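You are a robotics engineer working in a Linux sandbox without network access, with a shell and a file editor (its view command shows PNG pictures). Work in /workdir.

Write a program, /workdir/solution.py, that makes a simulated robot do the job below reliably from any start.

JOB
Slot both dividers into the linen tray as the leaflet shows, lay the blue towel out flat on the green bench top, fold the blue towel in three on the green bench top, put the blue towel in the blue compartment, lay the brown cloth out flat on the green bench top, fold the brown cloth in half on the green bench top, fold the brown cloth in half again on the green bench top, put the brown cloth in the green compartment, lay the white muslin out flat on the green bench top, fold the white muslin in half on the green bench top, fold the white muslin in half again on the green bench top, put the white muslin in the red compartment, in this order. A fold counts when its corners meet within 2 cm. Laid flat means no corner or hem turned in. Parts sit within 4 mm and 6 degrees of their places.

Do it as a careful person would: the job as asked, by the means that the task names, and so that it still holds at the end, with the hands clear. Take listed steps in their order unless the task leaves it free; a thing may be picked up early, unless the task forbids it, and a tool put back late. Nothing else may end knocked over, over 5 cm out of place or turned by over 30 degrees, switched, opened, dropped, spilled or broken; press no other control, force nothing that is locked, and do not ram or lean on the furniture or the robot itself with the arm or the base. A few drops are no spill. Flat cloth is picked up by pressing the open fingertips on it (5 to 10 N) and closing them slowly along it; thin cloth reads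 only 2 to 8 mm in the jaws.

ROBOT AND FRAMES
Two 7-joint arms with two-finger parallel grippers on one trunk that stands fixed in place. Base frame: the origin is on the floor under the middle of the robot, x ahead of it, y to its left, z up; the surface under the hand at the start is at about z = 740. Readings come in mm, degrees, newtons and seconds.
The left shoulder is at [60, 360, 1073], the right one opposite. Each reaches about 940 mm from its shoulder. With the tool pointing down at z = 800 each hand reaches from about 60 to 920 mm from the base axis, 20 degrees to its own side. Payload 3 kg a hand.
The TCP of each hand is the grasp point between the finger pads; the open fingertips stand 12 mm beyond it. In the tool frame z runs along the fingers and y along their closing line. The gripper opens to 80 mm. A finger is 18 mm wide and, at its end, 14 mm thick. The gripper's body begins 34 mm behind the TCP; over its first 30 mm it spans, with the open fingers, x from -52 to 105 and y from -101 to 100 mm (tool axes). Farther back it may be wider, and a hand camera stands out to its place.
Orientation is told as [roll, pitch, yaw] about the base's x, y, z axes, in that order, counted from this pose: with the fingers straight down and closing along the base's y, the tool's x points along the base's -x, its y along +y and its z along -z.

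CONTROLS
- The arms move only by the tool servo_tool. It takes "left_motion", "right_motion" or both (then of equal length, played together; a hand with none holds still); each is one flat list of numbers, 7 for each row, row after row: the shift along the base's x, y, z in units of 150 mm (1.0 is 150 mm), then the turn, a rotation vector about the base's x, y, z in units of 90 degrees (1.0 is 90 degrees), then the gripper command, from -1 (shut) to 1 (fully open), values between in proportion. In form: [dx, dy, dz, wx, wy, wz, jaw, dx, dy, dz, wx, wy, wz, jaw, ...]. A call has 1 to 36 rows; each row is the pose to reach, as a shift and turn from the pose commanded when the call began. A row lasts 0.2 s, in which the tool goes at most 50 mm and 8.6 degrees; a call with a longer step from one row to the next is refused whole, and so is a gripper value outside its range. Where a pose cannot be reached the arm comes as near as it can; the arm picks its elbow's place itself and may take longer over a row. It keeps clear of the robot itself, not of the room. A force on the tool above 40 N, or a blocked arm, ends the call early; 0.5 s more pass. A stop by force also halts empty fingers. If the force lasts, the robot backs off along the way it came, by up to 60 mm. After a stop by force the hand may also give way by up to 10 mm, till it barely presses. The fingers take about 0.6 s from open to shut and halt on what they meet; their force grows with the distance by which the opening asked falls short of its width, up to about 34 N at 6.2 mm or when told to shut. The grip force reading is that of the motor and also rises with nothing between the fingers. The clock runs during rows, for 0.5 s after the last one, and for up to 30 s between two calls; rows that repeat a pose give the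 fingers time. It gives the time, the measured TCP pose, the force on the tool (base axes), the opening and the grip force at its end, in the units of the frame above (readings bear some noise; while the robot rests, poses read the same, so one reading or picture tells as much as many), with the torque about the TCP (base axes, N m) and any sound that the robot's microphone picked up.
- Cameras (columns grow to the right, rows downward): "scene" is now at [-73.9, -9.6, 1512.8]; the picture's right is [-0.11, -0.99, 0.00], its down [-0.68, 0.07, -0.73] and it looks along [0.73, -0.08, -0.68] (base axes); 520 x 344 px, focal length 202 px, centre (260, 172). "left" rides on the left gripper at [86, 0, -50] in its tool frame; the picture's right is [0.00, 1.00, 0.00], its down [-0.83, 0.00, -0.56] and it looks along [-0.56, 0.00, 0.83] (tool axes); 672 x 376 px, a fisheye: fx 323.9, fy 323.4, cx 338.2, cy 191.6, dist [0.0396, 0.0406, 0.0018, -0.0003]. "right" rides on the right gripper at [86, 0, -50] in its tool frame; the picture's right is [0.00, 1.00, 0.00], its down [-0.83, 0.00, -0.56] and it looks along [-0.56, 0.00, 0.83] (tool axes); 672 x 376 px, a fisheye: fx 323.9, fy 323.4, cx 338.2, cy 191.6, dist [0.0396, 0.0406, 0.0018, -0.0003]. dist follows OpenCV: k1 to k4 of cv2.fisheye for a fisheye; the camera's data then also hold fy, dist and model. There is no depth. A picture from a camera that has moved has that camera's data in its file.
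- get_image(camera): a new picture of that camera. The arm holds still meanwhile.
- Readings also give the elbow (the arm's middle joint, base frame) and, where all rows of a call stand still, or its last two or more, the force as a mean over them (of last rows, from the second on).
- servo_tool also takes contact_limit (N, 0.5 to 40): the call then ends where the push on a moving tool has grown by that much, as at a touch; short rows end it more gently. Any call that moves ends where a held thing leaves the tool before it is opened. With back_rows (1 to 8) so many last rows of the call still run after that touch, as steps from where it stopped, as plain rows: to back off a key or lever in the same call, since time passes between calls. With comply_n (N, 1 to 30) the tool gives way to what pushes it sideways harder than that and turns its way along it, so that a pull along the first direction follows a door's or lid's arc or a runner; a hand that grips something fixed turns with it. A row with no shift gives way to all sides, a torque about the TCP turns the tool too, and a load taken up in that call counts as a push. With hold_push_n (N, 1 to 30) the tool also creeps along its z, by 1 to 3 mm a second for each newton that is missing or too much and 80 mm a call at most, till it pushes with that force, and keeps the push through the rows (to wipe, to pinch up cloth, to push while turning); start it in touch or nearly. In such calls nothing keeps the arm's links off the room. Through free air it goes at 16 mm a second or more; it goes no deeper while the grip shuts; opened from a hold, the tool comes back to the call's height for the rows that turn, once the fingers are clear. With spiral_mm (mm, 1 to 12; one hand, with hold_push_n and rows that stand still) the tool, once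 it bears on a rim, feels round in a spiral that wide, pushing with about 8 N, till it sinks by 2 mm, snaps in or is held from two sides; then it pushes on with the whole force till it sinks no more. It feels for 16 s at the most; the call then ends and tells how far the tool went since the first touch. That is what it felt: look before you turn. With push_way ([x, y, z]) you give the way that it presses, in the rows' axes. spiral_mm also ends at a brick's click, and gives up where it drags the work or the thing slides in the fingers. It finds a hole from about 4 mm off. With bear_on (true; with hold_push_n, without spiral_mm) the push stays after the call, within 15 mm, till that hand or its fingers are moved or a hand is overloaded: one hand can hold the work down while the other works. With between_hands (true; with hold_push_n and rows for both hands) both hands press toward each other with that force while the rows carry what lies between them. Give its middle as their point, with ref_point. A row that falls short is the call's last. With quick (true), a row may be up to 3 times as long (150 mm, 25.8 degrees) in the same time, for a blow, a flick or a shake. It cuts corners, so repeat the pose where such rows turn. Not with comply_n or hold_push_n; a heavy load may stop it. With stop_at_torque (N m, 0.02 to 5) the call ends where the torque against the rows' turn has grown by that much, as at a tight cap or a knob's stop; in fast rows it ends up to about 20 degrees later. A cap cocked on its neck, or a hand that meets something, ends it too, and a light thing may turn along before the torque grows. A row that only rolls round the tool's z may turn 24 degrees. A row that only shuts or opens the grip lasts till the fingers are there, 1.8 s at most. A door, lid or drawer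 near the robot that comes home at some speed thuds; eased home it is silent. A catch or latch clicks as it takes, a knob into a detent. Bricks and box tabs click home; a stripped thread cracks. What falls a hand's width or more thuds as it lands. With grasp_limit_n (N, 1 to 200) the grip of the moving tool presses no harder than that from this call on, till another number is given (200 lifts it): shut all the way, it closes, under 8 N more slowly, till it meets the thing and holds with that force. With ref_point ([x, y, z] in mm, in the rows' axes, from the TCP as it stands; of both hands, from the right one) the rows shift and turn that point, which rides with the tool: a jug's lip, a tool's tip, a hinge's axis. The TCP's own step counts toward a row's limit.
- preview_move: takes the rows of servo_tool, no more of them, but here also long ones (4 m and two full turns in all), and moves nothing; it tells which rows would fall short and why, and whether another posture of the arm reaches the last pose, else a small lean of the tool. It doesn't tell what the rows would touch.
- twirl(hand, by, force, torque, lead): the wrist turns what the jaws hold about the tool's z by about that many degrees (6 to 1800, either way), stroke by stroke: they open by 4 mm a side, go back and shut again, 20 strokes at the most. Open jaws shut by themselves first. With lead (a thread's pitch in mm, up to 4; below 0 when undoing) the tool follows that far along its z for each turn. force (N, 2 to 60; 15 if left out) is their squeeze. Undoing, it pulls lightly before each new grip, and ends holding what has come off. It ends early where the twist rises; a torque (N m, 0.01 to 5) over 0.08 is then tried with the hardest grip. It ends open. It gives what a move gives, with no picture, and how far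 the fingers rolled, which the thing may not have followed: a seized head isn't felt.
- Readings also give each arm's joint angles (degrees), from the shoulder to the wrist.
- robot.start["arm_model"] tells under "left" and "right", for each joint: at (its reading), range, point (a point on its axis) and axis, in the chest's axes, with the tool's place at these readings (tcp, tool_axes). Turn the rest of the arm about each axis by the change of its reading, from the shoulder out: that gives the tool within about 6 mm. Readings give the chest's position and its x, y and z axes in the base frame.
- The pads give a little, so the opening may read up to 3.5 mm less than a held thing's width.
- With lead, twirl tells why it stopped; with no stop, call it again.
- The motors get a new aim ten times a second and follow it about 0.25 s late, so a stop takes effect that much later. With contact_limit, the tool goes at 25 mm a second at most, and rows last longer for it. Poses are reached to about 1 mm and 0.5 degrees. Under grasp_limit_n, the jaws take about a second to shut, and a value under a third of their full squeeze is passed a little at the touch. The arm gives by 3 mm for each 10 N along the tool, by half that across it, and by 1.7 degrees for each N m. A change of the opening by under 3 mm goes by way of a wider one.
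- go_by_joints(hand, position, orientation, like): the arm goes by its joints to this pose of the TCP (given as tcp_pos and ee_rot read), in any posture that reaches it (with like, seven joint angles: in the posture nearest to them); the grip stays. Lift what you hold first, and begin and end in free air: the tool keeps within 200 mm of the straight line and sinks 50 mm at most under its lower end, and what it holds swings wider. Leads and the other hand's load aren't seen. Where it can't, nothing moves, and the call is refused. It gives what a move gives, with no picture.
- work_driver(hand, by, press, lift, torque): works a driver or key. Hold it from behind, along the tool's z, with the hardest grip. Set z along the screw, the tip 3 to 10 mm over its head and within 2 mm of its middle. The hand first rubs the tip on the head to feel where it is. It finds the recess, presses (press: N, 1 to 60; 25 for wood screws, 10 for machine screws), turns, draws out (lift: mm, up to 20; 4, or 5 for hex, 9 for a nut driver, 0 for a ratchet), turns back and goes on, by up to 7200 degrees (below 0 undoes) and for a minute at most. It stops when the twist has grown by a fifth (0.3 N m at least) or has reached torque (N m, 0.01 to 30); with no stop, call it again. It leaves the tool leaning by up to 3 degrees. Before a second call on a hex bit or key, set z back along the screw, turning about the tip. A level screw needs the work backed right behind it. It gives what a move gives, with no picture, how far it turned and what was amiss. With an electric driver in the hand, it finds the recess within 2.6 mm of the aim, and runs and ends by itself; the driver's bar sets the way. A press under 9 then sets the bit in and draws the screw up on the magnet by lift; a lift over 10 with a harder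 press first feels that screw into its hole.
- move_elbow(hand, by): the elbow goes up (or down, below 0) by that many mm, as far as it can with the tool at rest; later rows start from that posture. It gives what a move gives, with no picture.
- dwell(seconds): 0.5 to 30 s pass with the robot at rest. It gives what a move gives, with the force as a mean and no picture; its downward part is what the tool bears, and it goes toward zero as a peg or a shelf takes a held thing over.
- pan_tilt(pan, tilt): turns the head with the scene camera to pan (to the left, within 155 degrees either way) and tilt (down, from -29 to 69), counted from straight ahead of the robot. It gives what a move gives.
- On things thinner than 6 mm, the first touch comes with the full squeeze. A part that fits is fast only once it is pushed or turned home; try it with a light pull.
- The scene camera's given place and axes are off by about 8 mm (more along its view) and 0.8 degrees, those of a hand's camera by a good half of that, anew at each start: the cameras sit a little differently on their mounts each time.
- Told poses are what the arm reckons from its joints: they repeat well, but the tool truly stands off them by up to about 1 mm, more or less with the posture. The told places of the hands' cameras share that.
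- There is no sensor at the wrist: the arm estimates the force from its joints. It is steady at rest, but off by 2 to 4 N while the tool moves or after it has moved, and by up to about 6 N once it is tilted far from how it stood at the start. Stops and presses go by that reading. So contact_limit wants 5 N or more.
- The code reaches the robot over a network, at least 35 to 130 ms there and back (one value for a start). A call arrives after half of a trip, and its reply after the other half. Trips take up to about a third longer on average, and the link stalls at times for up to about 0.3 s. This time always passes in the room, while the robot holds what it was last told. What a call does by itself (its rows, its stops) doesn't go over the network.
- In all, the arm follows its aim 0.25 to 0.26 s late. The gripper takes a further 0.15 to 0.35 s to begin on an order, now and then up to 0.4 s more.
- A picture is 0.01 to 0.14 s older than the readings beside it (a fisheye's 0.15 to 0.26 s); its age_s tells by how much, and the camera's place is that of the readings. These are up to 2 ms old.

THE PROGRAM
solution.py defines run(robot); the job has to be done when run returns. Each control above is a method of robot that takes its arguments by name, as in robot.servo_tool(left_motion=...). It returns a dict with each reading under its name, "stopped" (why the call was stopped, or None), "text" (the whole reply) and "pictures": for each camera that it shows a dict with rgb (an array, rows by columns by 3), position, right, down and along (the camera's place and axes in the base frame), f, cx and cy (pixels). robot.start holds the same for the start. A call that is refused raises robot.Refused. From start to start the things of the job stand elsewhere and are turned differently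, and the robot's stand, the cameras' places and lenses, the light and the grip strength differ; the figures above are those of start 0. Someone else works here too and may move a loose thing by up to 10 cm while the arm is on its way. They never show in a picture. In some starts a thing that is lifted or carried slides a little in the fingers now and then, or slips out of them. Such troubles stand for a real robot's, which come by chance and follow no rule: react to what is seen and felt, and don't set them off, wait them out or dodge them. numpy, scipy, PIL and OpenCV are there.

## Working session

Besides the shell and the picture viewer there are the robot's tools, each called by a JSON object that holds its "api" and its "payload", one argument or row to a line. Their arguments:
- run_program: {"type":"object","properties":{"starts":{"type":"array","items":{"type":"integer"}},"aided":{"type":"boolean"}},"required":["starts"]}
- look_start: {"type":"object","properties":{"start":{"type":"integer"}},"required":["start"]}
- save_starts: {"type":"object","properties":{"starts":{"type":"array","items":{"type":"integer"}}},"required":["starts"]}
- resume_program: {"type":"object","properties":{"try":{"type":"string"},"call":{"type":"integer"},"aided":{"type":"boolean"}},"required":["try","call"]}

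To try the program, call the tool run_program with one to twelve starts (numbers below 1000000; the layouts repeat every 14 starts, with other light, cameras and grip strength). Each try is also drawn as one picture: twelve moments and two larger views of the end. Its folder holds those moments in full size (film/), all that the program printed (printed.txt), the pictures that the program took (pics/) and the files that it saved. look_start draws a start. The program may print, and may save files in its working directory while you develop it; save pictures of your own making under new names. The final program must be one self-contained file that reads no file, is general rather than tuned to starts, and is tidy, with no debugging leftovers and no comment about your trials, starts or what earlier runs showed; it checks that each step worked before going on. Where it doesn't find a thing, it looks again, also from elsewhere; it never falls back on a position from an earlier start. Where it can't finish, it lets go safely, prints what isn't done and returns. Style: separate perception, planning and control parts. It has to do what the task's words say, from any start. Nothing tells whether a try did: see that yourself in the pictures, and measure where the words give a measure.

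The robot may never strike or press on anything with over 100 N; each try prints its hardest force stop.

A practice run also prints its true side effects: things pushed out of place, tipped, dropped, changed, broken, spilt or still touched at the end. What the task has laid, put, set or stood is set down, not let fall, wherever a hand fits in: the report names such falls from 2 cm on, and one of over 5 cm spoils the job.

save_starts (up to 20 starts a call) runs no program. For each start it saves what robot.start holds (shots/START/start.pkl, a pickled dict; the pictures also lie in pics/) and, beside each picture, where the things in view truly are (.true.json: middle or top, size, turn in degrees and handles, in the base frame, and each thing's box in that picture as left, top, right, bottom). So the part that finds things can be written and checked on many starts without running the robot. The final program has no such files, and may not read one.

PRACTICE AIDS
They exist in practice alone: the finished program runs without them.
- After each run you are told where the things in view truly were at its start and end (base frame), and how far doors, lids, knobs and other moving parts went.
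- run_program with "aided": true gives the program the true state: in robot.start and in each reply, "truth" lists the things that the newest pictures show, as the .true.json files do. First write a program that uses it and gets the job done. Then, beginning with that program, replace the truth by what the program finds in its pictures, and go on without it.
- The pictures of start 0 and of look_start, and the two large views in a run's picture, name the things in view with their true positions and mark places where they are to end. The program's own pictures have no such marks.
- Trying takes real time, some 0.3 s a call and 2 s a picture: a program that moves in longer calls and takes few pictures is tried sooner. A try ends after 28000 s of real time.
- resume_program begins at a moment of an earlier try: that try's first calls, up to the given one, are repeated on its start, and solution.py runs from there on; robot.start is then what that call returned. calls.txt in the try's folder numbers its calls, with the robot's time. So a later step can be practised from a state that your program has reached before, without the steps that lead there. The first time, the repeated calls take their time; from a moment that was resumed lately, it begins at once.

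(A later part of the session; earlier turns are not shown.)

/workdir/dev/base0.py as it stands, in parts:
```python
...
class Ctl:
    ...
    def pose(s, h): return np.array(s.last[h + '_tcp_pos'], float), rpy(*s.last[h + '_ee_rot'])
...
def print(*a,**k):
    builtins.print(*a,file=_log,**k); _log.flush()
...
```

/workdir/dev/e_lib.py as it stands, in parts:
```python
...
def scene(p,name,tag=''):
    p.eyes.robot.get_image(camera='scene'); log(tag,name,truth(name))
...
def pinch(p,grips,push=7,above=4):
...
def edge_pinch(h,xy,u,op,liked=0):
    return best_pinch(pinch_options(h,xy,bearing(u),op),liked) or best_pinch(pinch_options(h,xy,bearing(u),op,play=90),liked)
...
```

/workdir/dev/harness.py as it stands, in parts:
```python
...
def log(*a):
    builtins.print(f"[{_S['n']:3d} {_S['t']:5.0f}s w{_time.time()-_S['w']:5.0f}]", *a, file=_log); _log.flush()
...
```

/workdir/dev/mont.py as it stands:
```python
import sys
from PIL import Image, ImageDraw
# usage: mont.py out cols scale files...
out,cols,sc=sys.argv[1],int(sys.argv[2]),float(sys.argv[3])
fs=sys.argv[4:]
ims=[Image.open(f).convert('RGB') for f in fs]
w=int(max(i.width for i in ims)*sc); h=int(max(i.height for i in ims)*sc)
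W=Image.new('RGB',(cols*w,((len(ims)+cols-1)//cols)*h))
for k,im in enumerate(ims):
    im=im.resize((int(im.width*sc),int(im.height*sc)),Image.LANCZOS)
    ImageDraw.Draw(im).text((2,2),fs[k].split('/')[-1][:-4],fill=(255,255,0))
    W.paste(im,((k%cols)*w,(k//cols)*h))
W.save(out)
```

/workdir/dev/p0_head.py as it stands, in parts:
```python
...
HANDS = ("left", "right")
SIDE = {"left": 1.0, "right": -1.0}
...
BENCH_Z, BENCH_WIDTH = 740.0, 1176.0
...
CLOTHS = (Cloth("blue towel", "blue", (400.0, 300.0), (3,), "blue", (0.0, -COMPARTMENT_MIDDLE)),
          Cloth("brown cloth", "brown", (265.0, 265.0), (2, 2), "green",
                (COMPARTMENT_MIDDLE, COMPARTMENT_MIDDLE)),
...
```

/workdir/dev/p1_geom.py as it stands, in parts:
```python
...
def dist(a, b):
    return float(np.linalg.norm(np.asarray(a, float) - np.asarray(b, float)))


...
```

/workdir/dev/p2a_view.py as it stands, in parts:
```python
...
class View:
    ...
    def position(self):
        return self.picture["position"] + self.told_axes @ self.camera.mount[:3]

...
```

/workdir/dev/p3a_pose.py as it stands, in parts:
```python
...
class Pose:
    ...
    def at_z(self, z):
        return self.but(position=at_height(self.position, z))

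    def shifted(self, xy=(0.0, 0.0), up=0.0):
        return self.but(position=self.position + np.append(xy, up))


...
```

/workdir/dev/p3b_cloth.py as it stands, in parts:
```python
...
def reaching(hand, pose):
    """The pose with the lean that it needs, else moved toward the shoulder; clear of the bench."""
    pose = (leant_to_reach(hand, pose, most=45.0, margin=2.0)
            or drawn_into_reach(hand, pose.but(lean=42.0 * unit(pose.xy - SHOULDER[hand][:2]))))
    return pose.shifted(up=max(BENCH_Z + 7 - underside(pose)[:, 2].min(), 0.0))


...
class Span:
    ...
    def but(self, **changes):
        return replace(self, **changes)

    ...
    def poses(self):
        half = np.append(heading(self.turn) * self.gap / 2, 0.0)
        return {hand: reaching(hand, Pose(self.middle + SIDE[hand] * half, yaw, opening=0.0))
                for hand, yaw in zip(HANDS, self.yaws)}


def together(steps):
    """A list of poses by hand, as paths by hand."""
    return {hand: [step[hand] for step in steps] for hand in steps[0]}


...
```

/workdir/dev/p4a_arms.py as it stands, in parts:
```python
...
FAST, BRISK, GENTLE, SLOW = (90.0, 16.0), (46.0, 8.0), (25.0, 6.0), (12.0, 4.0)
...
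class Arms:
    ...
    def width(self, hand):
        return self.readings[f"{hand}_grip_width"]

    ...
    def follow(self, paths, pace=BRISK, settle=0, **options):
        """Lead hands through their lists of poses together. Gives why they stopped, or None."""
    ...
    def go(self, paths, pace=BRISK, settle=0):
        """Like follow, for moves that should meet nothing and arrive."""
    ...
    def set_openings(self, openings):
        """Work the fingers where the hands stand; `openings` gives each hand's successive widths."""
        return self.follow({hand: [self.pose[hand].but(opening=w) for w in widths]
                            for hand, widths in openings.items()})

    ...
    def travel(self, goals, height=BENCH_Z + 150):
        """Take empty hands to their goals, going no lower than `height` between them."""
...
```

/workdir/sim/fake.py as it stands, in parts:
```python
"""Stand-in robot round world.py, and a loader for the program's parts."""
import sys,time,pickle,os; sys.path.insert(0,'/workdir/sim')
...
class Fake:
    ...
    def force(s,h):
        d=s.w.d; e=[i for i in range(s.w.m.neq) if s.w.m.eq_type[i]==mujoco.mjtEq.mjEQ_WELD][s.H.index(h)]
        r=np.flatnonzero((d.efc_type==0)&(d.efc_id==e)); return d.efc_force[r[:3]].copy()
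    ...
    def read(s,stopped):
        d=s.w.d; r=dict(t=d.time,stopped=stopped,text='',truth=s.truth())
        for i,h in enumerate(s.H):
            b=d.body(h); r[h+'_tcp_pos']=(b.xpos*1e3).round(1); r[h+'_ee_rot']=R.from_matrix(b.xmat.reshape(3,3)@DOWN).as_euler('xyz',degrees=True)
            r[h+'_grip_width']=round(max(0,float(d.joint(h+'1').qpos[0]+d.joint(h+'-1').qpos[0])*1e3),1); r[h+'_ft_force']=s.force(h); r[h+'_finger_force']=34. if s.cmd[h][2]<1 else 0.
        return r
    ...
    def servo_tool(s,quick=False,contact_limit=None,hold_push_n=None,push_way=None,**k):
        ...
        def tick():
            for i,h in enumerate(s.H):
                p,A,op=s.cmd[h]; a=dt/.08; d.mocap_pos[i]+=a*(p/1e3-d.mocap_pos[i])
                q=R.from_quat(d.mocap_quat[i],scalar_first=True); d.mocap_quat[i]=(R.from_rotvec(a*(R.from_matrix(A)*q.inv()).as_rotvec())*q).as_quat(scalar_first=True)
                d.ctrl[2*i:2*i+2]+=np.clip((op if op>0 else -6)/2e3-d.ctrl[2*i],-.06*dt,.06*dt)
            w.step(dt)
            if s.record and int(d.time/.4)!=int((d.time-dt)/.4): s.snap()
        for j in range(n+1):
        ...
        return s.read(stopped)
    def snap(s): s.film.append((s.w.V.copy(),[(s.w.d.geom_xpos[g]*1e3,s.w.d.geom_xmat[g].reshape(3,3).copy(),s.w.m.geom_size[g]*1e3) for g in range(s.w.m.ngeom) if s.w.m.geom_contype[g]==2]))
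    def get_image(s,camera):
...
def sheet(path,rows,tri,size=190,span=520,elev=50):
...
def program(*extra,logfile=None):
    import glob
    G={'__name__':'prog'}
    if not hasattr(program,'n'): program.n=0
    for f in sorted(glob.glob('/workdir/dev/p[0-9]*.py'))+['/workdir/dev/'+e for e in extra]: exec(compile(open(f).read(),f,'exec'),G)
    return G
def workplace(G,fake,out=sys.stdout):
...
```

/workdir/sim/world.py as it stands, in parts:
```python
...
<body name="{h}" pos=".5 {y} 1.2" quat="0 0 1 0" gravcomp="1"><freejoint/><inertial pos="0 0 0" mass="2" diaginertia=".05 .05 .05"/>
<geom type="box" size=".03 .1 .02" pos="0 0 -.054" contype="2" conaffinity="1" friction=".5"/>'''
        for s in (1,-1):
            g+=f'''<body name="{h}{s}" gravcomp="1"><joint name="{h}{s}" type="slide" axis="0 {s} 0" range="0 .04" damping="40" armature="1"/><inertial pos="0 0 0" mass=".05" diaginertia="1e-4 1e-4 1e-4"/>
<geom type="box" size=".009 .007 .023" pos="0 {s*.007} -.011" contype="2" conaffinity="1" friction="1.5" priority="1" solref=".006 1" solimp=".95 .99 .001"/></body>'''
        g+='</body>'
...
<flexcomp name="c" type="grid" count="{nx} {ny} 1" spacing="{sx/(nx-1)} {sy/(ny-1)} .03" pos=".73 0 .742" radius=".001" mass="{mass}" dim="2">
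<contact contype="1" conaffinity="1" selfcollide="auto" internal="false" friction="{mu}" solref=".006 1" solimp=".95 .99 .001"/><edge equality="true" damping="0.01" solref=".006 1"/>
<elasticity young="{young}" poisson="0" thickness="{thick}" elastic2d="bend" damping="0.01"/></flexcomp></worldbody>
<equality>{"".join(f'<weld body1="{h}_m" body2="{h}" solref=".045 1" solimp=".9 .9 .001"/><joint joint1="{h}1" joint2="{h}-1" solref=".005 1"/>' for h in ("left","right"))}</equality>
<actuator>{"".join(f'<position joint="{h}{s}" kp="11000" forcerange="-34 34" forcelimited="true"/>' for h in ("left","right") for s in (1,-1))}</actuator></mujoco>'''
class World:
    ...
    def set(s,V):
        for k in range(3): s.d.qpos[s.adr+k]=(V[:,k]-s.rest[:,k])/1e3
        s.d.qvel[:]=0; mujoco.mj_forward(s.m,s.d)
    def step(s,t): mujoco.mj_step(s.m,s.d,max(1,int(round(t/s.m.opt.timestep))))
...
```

View /workdir/v/m.png

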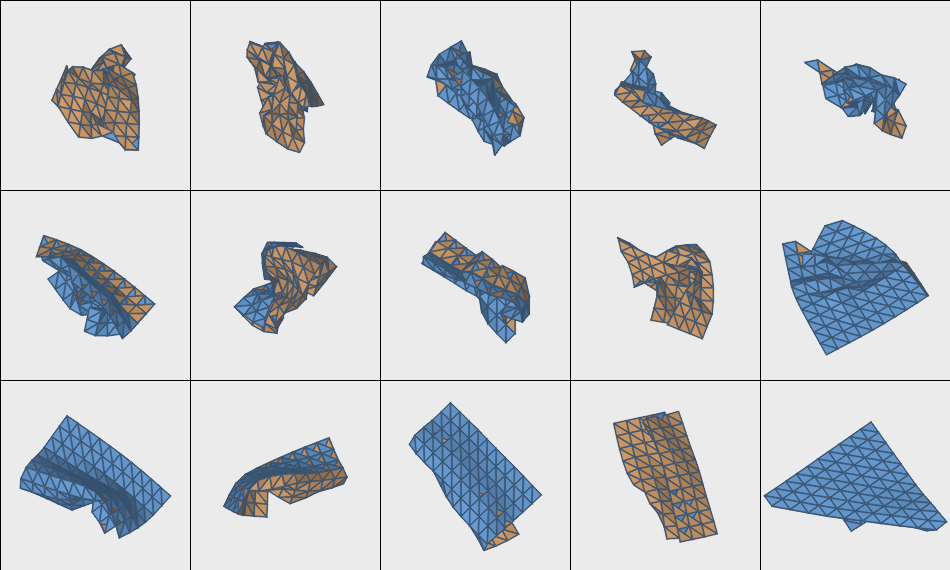

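```bash
cd /workdir/dev; cat > e_f.py <<'E'
def lay_path(ends,way,drop,extra=30):
    """ends: release poses. drop: cloth below the fingertips."""
    steps=[]
    for s,h,f in [(drop+extra+20,drop+12,0),(drop+extra-10,drop-12,0)]+[((drop+extra-10)*(1-f),(drop-12)*(1-f)**0.9,f) for f in np.linspace(0,1,7)[1:]]:
        steps.append({k:reaching(k,e.shifted(-way*s,up=max(h+BENCH_Z+12-e.position[2],0)).but(lean=np.array(e.lean)*f)) for k,e in ends.items()})
    return steps
def ridge(p,name,G,way,drop,shift,lean=25,z=28,extra=30,push=7,op=40,rise=None):
    a=p.arms
    if not pinch(p,G,push=push): log('MISSED')
    E={h:a.pose[h].shifted(shift).at_z(BENCH_Z+z).but(lean=np.array(G[h].lean)-way*lean,opening=0.0) for h in G}
    S=lay_path(E,way,drop,extra); up={h:a.pose[h].at_z(S[0][h].position[2]) for h in G}
    a.go(together([up]),GENTLE); scene(p,name,'up')
    a.go(together(S),GENTLE); scene(p,name,'down')
    a.follow({h:[a.pose[h].but(opening=op)] for h in G})
    a.go({h:[a.pose[h].shifted(way*20,up=70)] for h in G}); scene(p,name,'free')
E
cd ../sim; cat > t1.py <<'E'
from fake import *
G=program('e_lib.py','e_f.py'); globals().update({k:v for k,v in G.items() if k[0]!='_' and k not in globals()})
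rows=[]
for young,mu,two in eval(sys.argv[1]):
    w=World(young=young,mu=mu,solver='CG' if 0 else 'Newton'); w.set(w.rest+[-30,0,0]); f=Fake(w,'brown cloth','brown'); p=workplace(G,f); c=np.array([700.,0]); X,Y=np.eye(2)
    Gr={h:edge_pinch(h,c+SIDE[h]*Y*117,Y,54,-90*SIDE[h]) for h in HANDS} if two else {'right':edge_pinch('right',c,Y,54,90)}
    ridge(p,'',Gr,X,115,X*70)
    V=w.V; far=V[:,0].max(); near=V[:,0].min(); y=V[:,1].mean(); st=w.d.qpos.copy(); film=f.film[:]
    for ins in (12,40,68):
        w.d.qpos[:]=st; w.d.qvel[:]=0; f.film=film[:] if ins==12 else []
        if ins!=12: w.set(V); w.d.qpos[:14+4]=q0[:18]; w.d.mocap_pos[:],w.d.mocap_quat[:]=m0; f.cmd=dict(c0); p.arms.pose=dict(p0); w.step(.1)
        else: V=V.copy(); q0=w.d.qpos.copy(); m0=(w.d.mocap_pos.copy(),w.d.mocap_quat.copy()); c0=dict(f.cmd); p0=dict(p.arms.pose); R_=[]
        ridge(p,'',{'right':edge_pinch('right',np.array([far-ins,y]),X,54,0)},Y,115,Y*70); R_+=f.film
    rows.append(R_)
sheet(sys.argv[2],rows,w.tri,size=160,span=360,elev=35)
E
(python3 t1.py "[(2e4,.6,1)]" /tmp/a.png > /tmp/a.txt 2>&1 &  time python3 t1.py "[(5e4,.6,0)]" /tmp/b.png > /tmp/b.txt 2>&1; wait); grep -hE 'free|Err|line|pinch' /tmp/a.txt /tmp/b.txt | cut -c1-150; python3 ../dev/mont.py ../v/m.png 1 1 /tmp/a.png /tmp/b.png
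```

```text
[   4] pinch {'left': (0, array([700., 117., 752.]), -90, 0), 'right': (0, array([ 700., -117.,  752.]), 90, 0)}
[  12] free  ([[749, -140, 741], [757, -135, 741], [740, 139, 741], [725, 127, 741]], 0.3, 848)
[  17] pinch {'right': (0, array([809.6,   1.6, 753.9]), 0, 15)}
[  24] free  ([[786, 80, 789], [774, 34, 741], [763, 167, 741], [840, 158, 773]], 0.25, 870)
[  30] pinch {'right': (0, array([781.7,   1.6, 753.1]), 0, 8)}
[  37] free  ([[692, 40, 741], [702, 38, 741], [718, 94, 741], [772, 141, 757]], 0.25, 856)
[  42] pinch {'right': (0, array([753.7,   1.6, 752. ]), 0, 0)}
[  50] free  ([[663, 33, 741], [723, 33, 753], [699, 76, 741], [742, 118, 751]], 0.25, 849)
[   4] pinch {'right': (0, array([700.,   0., 752.]), 90, 0)}
[  12] free  ([[656, -67, 741], [765, -26, 741], [696, 8, 764], [670, 85, 741]], 0.28, 857)
[  17] pinch {'right': (0, array([811. ,   4.2, 754.1]), 0, 18)}
[  24] free  ([[740, -30, 741], [841, -11, 741], [863, 151, 743], [742, 131, 741]], 0.2, 877)
[  30] pinch {'right': (0, array([782.9,   4.1, 753.1]), 0, 8)}
[  38] free  ([[705, 109, 741], [764, 14, 741], [787, 38, 741], [879, 159, 741]], 0.29, 863)
[  43] pinch {'right': (0, array([754.9,   4.1, 752. ]), 0, 0)}
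[  51] free  ([[649, -15, 741], [721, 51, 758], [860, 80, 741], [811, 60, 741]], 0.25, 862)
real	0m41.362s
user	0m41.094s
sys	0m0.028s
```

View /workdir/v/m.png

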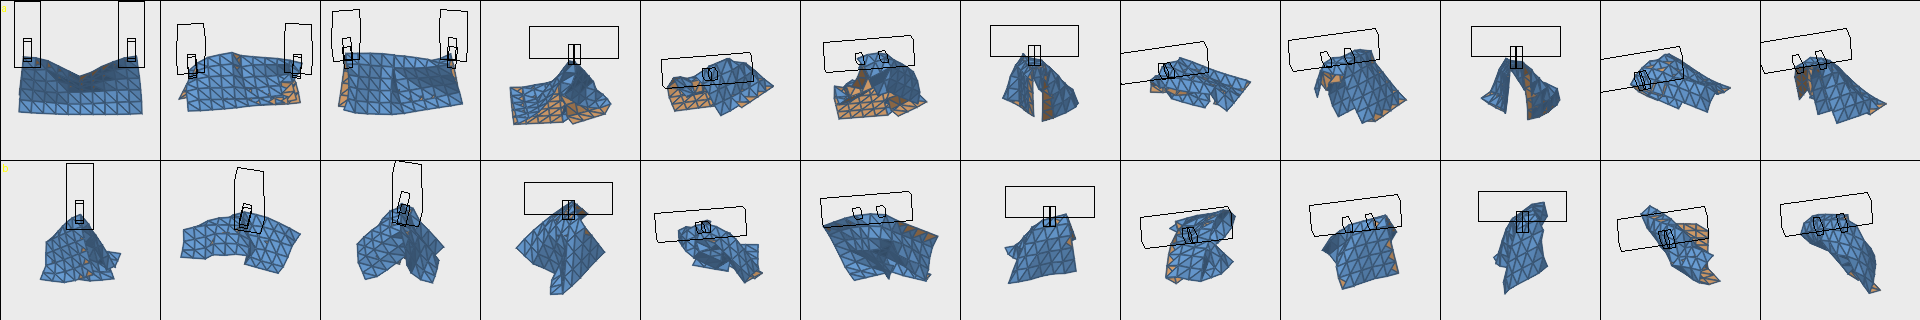

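```bash
cd /workdir/sim; python3 - <<'E'
s=open('world.py').read()
s=s.replace('''pos="0 {s*.007} -.011" contype="2" conaffinity="1" friction="1.5" priority="1" solref=".006 1" solimp=".95 .99 .001"/>''','''pos="0 {s*.007} -.011" contype="0" conaffinity="8" friction="1.5" priority="1" solref=".006 1" solimp=".99 .999 .001"/><geom type="box" size=".009 .007 .023" pos="0 {s*.007} -.0095" contype="2" conaffinity="0" friction=".3" priority="1" solimp=".99 .999 .001"/>''')
s=s.replace('''pos="0 0 -.054" contype="2" conaffinity="1"''','''pos="0 0 -.054" contype="2" conaffinity="8"''').replace('<contact contype="1" conaffinity="1"','<contact contype="9" conaffinity="1"')
s=s.replace('range="0 .04" damping','range=".0014 .04" solreflimit=".006 1" solimplimit=".99 .999 .001" damping').replace('kp="11000"','kp="3000"')
open('world.py','w').write(s)
E
(python3 t1.py "[(2e4,.6,1)]" /tmp/a.png > /tmp/a.txt 2>&1 &  time python3 t1.py "[(5e4,.6,0)]" /tmp/b.png > /tmp/b.txt 2>&1; wait); grep -hE 'free|Err|line|pinch' /tmp/a.txt /tmp/b.txt | cut -c1-150; python3 ../dev/mont.py ../v/m.png 1 1 /tmp/a.png /tmp/b.png
```

```text
[   4] pinch {'left': (2.8, array([700. , 117. , 753.5]), -90, 0), 'right': (2.8, array([ 700. , -117. ,  753.5]), 90, 0)}
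[  12] free  ([[562, -137, 741], [837, -138, 741], [838, 137, 741], [563, 138, 741]], 0.99, 741)
[  16] pinch {'right': (2.8, array([826.4,   0.1, 755.9]), 180, 22)}
[  24] free  ([[562, -137, 741], [837, -138, 741], [838, 137, 741], [563, 138, 741]], 0.99, 741)
[  28] pinch {'right': (2.8, array([798.3,   0.1, 755.1]), 0, 12)}
[  35] free  ([[563, -137, 741], [838, -138, 741], [838, 137, 741], [563, 138, 741]], 0.99, 741)
[  40] pinch {'right': (2.8, array([770.3,   0.1, 753.9]), 0, 2)}
[  47] free  ([[562, -137, 741], [837, -138, 741], [838, 137, 741], [563, 138, 741]], 0.99, 741)
[   4] pinch {'right': (2.8, array([700. ,  -0. , 753.5]), 90, 0)}
[  12] free  ([[562, -137, 741], [837, -138, 741], [837, 137, 741], [562, 138, 741]], 0.99, 741)
[  16] pinch {'right': (2.8, array([825.5,  -0. , 755.9]), 180, 22)}
[  24] free  ([[562, -137, 741], [837, -138, 741], [837, 137, 741], [562, 138, 741]], 0.99, 741)
[  28] pinch {'right': (2.8, array([797.4,  -0. , 755.1]), 0, 12)}
[  35] free  ([[562, -137, 741], [837, -137, 741], [837, 138, 741], [562, 138, 741]], 0.99, 741)
[  40] pinch {'right': (2.8, array([769.4,  -0. , 753.9]), 0, 2)}
[  47] free  ([[562, -137, 741], [837, -138, 741], [837, 137, 741], [562, 138, 741]], 0.99, 741)
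real	0m19.543s
user	0m19.423s
sys	0m0.066s
```

View /workdir/v/m.png

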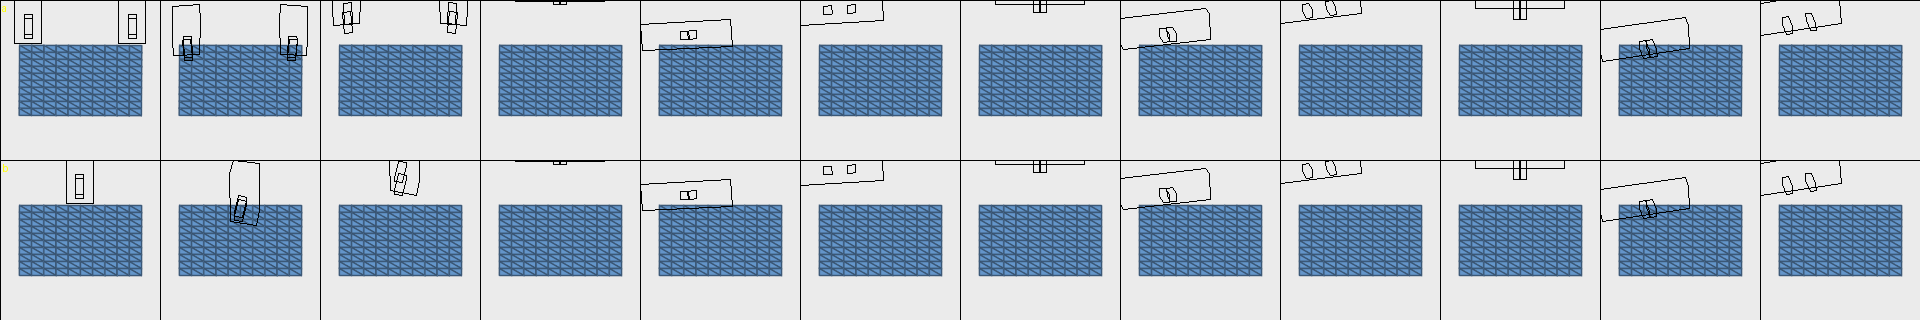

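```bash
cd /workdir/sim; python3 - <<'E'
s=open('world.py').read()
s=s.replace('pos="0 {s*.007} -.0095"','pos="0 {s*.007} -.0099"')
open('world.py','w').write(s)
s=open('fake.py').read()
s=s.replace('''            w.step(dt)
''','''            d.xfrc_applied[:]=0
            for h in s.H:
                b=d.body(h); op=d.joint(h+'1').qpos[0]*1e3
                if b.xpos[2]<.765 and s.cmd[h][2]<1 and op>5:
                    L=(w.V-b.xpos*1e3)@b.xmat.reshape(3,3); ids=w.m.flex_vertbodyid[(abs(L[:,0])<32)&(abs(L[:,1])<op-3)&(w.V[:,2]<748)]
                    d.xfrc_applied[ids,2]=w.m.body_mass[ids]*60
            w.step(dt)
''')
open('fake.py','w').write(s)
E
(python3 t1.py "[(2e4,.6,1)]" /tmp/a.png > /tmp/a.txt 2>&1 &  time python3 t1.py "[(5e4,.6,0)]" /tmp/b.png > /tmp/b.txt 2>&1; wait); grep -hE 'free|Err|line' /tmp/a.txt /tmp/b.txt | cut -c1-150; python3 ../dev/mont.py ../v/m.png 1 1 /tmp/a.png /tmp/b.png
```

```text
[  12] free  ([[563, -137, 741], [838, -138, 741], [838, 137, 741], [563, 138, 741]], 0.99, 741)
[  24] free  ([[563, -137, 741], [838, -137, 741], [838, 138, 741], [563, 138, 741]], 0.99, 741)
[  35] free  ([[563, -137, 741], [838, -137, 741], [838, 138, 741], [563, 138, 741]], 0.99, 741)
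[  47] free  ([[563, -137, 741], [838, -137, 741], [838, 138, 741], [563, 138, 741]], 0.99, 741)
[  12] free  ([[562, -137, 741], [837, -138, 741], [838, 137, 741], [563, 138, 741]], 0.99, 741)
[  24] free  ([[562, -137, 741], [837, -138, 741], [838, 137, 741], [563, 138, 741]], 0.99, 741)
[  35] free  ([[563, -137, 741], [838, -138, 741], [838, 137, 741], [563, 138, 741]], 0.99, 741)
[  47] free  ([[562, -137, 741], [837, -138, 741], [838, 137, 741], [563, 138, 741]], 0.99, 741)
real	0m19.261s
user	0m19.140s
sys	0m0.029s
```

View /workdir/v/m.png

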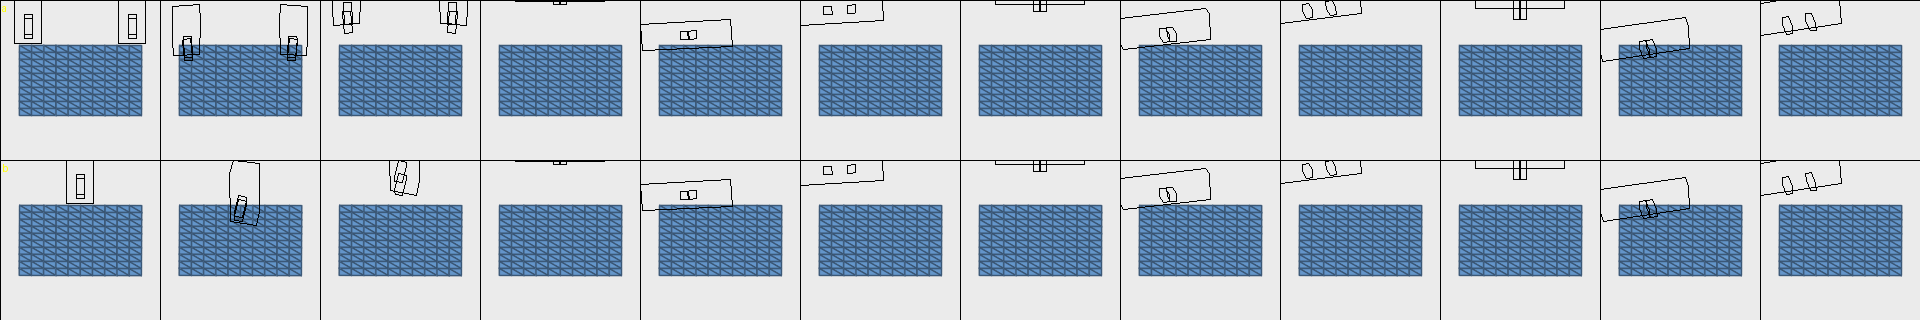

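```bash
cd /workdir/sim; cat > t0.py <<'E'
from fake import *
G=program('e_lib.py','e_f.py'); globals().update({k:v for k,v in G.items() if k[0]!='_' and k not in globals()})
w=World(); w.set(w.rest+[-30,0,0]); f=Fake(w,'brown cloth','brown'); p=workplace(G,f); a=p.arms
g=edge_pinch('right',np.array([700.,0]),np.array([0,1.]),54,90); a.travel({'right':g.shifted(up=40)}); a.follow({'right':[g.shifted(up=4)]})
a.follow({'right':[a.pose['right']]},settle=2,hold_push_n=7,push_way=[0,0,-1])
for op in (54,44,30,10,0):
    a.set_openings({'right':[op]}); c=w.d.contact; k=(c.flex[:,1]>=0)&(c.geom[:,0]>=0); print(op,a.width('right'),k.sum(),c.dist[k][:4]*1e3,c.friction[k][:1,0],w.V[:,2].max(),w.V[[49,60,71]].ravel())
E
python3 t0.py
```

```text
54 54.0 74 [-0. -0. -0. -0.] [0.6] 740.9965799473891 [672.3   0.1 740.4 700.   -0.  740.8 727.7  -0.1 740.4]
44 43.8 72 [-0. -0. -0. -0.] [0.6] 740.9983505528168 [672.9  -0.3 740.4 700.   -0.  740.8 727.2   0.3 740.4]
30 29.8 70 [-0. -0. -0. -0.] [0.6] 740.9968336845567 [672.9  -0.3 740.4 700.1  -0.  740.5 727.3   0.3 740.4]
10 9.5 60 [-0. -0. -0. -0.] [0.6] 740.996507080786 [672.9  -0.1 740.7 700.2   0.1 740.5 727.5   0.2 740.5]
0 2.8 58 [-0. -0. -0. -0.] [0.6] 740.99648587422 [672.8   0.1 740.7 700.3   0.  740.5 727.8  -0.  740.6]
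```

```bash
cd /workdir/sim; cat >> t0.py <<'E'
import collections
m=w.m; print(m.flex_contype,m.flex_conaffinity,collections.Counter((int(m.geom_type[g]),int(m.geom_contype[g]),int(m.geom_conaffinity[g]),round(fr,2),round(dd*1e3,1)) for g,fr,dd in zip(c.geom[k,0],c.friction[k,0],c.dist[k])))
E
python3 t0.py | tail -n 1; grep -n 'plane' world.py | cut -c1-200
```

```text
[9] [1] Counter({(0, 4, 2, np.float64(0.6), np.float64(-0.0)): 46, (6, 0, 8, np.float64(1.5), np.float64(-0.4)): 4, (6, 0, 8, np.float64(1.5), np.float64(-0.5)): 3, (0, 4, 2, np.float64(0.6), np.float64(-0.2)): 1, (0, 4, 2, np.float64(0.6), np.float64(-0.3)): 1, (0, 4, 2, np.float64(0.6), np.float64(-0.5)): 1, (0, 4, 2, np.float64(0.6), np.float64(-0.1)): 1, (6, 0, 8, np.float64(1.5), np.float64(-0.6)): 1})
20:<worldbody><geom type="plane" size="3 3 1" pos="0 0 .74" friction="{mu}" contype="4" conaffinity="2"/>{t}{g}
```

```bash
cd /workdir/sim; python3 - <<'E'
s=open('fake.py').read()
s=s.replace('''            w.step(dt)
''','''            s.carry(dt); w.step(dt)
''')
s=s.replace('''    def snap(s)''','''    LAYERS=False
    def carry(s,dt):
        w=s.w; d=w.d; V=w.V; s.held=getattr(s,'held',{})
        for h in s.H:
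            b=d.body(h); A=b.xmat.reshape(3,3); op=d.joint(h+'1').qpos[0]*1e3; tips=[b.xpos*1e3+A@[0,k*(op+4),12] for k in (1,-1)]; pressed=s.force(h)[2]>2.5 and b.xpos[2]<.765
            if h not in s.held and pressed:
                H=[]
                for k,t in zip((1,-1),tips):
                    r=np.linalg.norm(V[:,:2]-t[:2],axis=1); c=np.flatnonzero((r<20)&(V[:,2]<t[2]+9))
                    if not len(c): continue
                    top=c[V[c,2]>V[c,2].max()-1.0]; i=top[np.argmin(r[top])]; ids=[i]
                    if s.LAYERS:
                        for j in c[np.argsort(r[c])]:
                            if all(np.linalg.norm(w.rest[j]-w.rest[q])>42 for q in ids): ids.append(j)
                    H+=[(j,k,(V[j]-b.xpos*1e3)@A,op) for j in ids if j not in [q[0] for q in H]]
                s.held[h]=(H,op>3)
            if h in s.held:
                H,pinching=s.held[h]; shut=s.cmd[h][2]<1
                if (not pressed and not (pinching and shut)):
                    for j,*_ in H: w.m.dof_armature[w.dof[j]:w.dof[j]+3]=0
                    del s.held[h]; continue
                for j,k,L,op0 in H:
                    f=(op-1.4)/(op0-1.4) if pinching else 1; goal=b.xpos*1e3+A@[L[0],L[1]*f+k*1.3*(1-f),L[2]]; goal[2]=max(goal[2],740.9)
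                    w.m.dof_armature[w.dof[j]:w.dof[j]+3]=5.; d.qvel[w.dof[j]:w.dof[j]+3]=(goal-V[j])/1e3/dt*.8
    def snap(s)''')
open('fake.py','w').write(s)
s=open('world.py').read()
s=s.replace('pos="0 {s*.007} -.0099"','pos="0 {s*.007} -.0092"').replace('conaffinity="8" friction="1.5"','conaffinity="8" friction="0.7"')
open('world.py','w').write(s)
E
sed -i "s/Fake(w,'brown cloth','brown')/Fake(w,'brown cloth','brown'); f.LAYERS=True/" t1.py
(python3 t1.py "[(2e4,.6,1)]" /tmp/a.png > /tmp/a.txt 2>&1 &  time python3 t1.py "[(5e4,.6,0)]" /tmp/b.png > /tmp/b.txt 2>&1; wait); grep -hE 'free|Err|line' /tmp/a.txt /tmp/b.txt | cut -c1-150; python3 ../dev/mont.py ../v/m.png 1 1 /tmp/a.png /tmp/b.png
```

```text
[  12] free  ([[691, -137, 741], [727, -78, 741], [819, 109, 741], [692, 22, 741]], 0.29, 799)
[  24] free  ([[643, -136, 741], [703, -94, 741], [904, -14, 741], [752, 35, 741]], 0.28, 805)
[  37] free  ([[793, -4, 741], [809, 35, 799], [918, 89, 741], [736, 120, 747]], 0.2, 861)
[  50] free  ([[840, -6, 744], [813, -17, 752], [861, 179, 741], [722, 59, 758]], 0.36, 858)
[  12] free  ([[600, -135, 741], [863, -94, 741], [843, 130, 741], [621, 139, 741]], 0.81, 770)
[  24] free  ([[658, -132, 741], [885, 20, 745], [915, 56, 741], [650, 135, 741]], 0.61, 831)
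[  36] free  ([[745, -132, 741], [784, 92, 749], [764, 109, 759], [665, 79, 741]], 0.37, 836)
[  48] free  ([[632, -75, 741], [862, 67, 741], [770, 143, 741], [631, 109, 741]], 0.41, 793)
real	0m39.756s
user	0m39.429s
sys	0m0.060s
```

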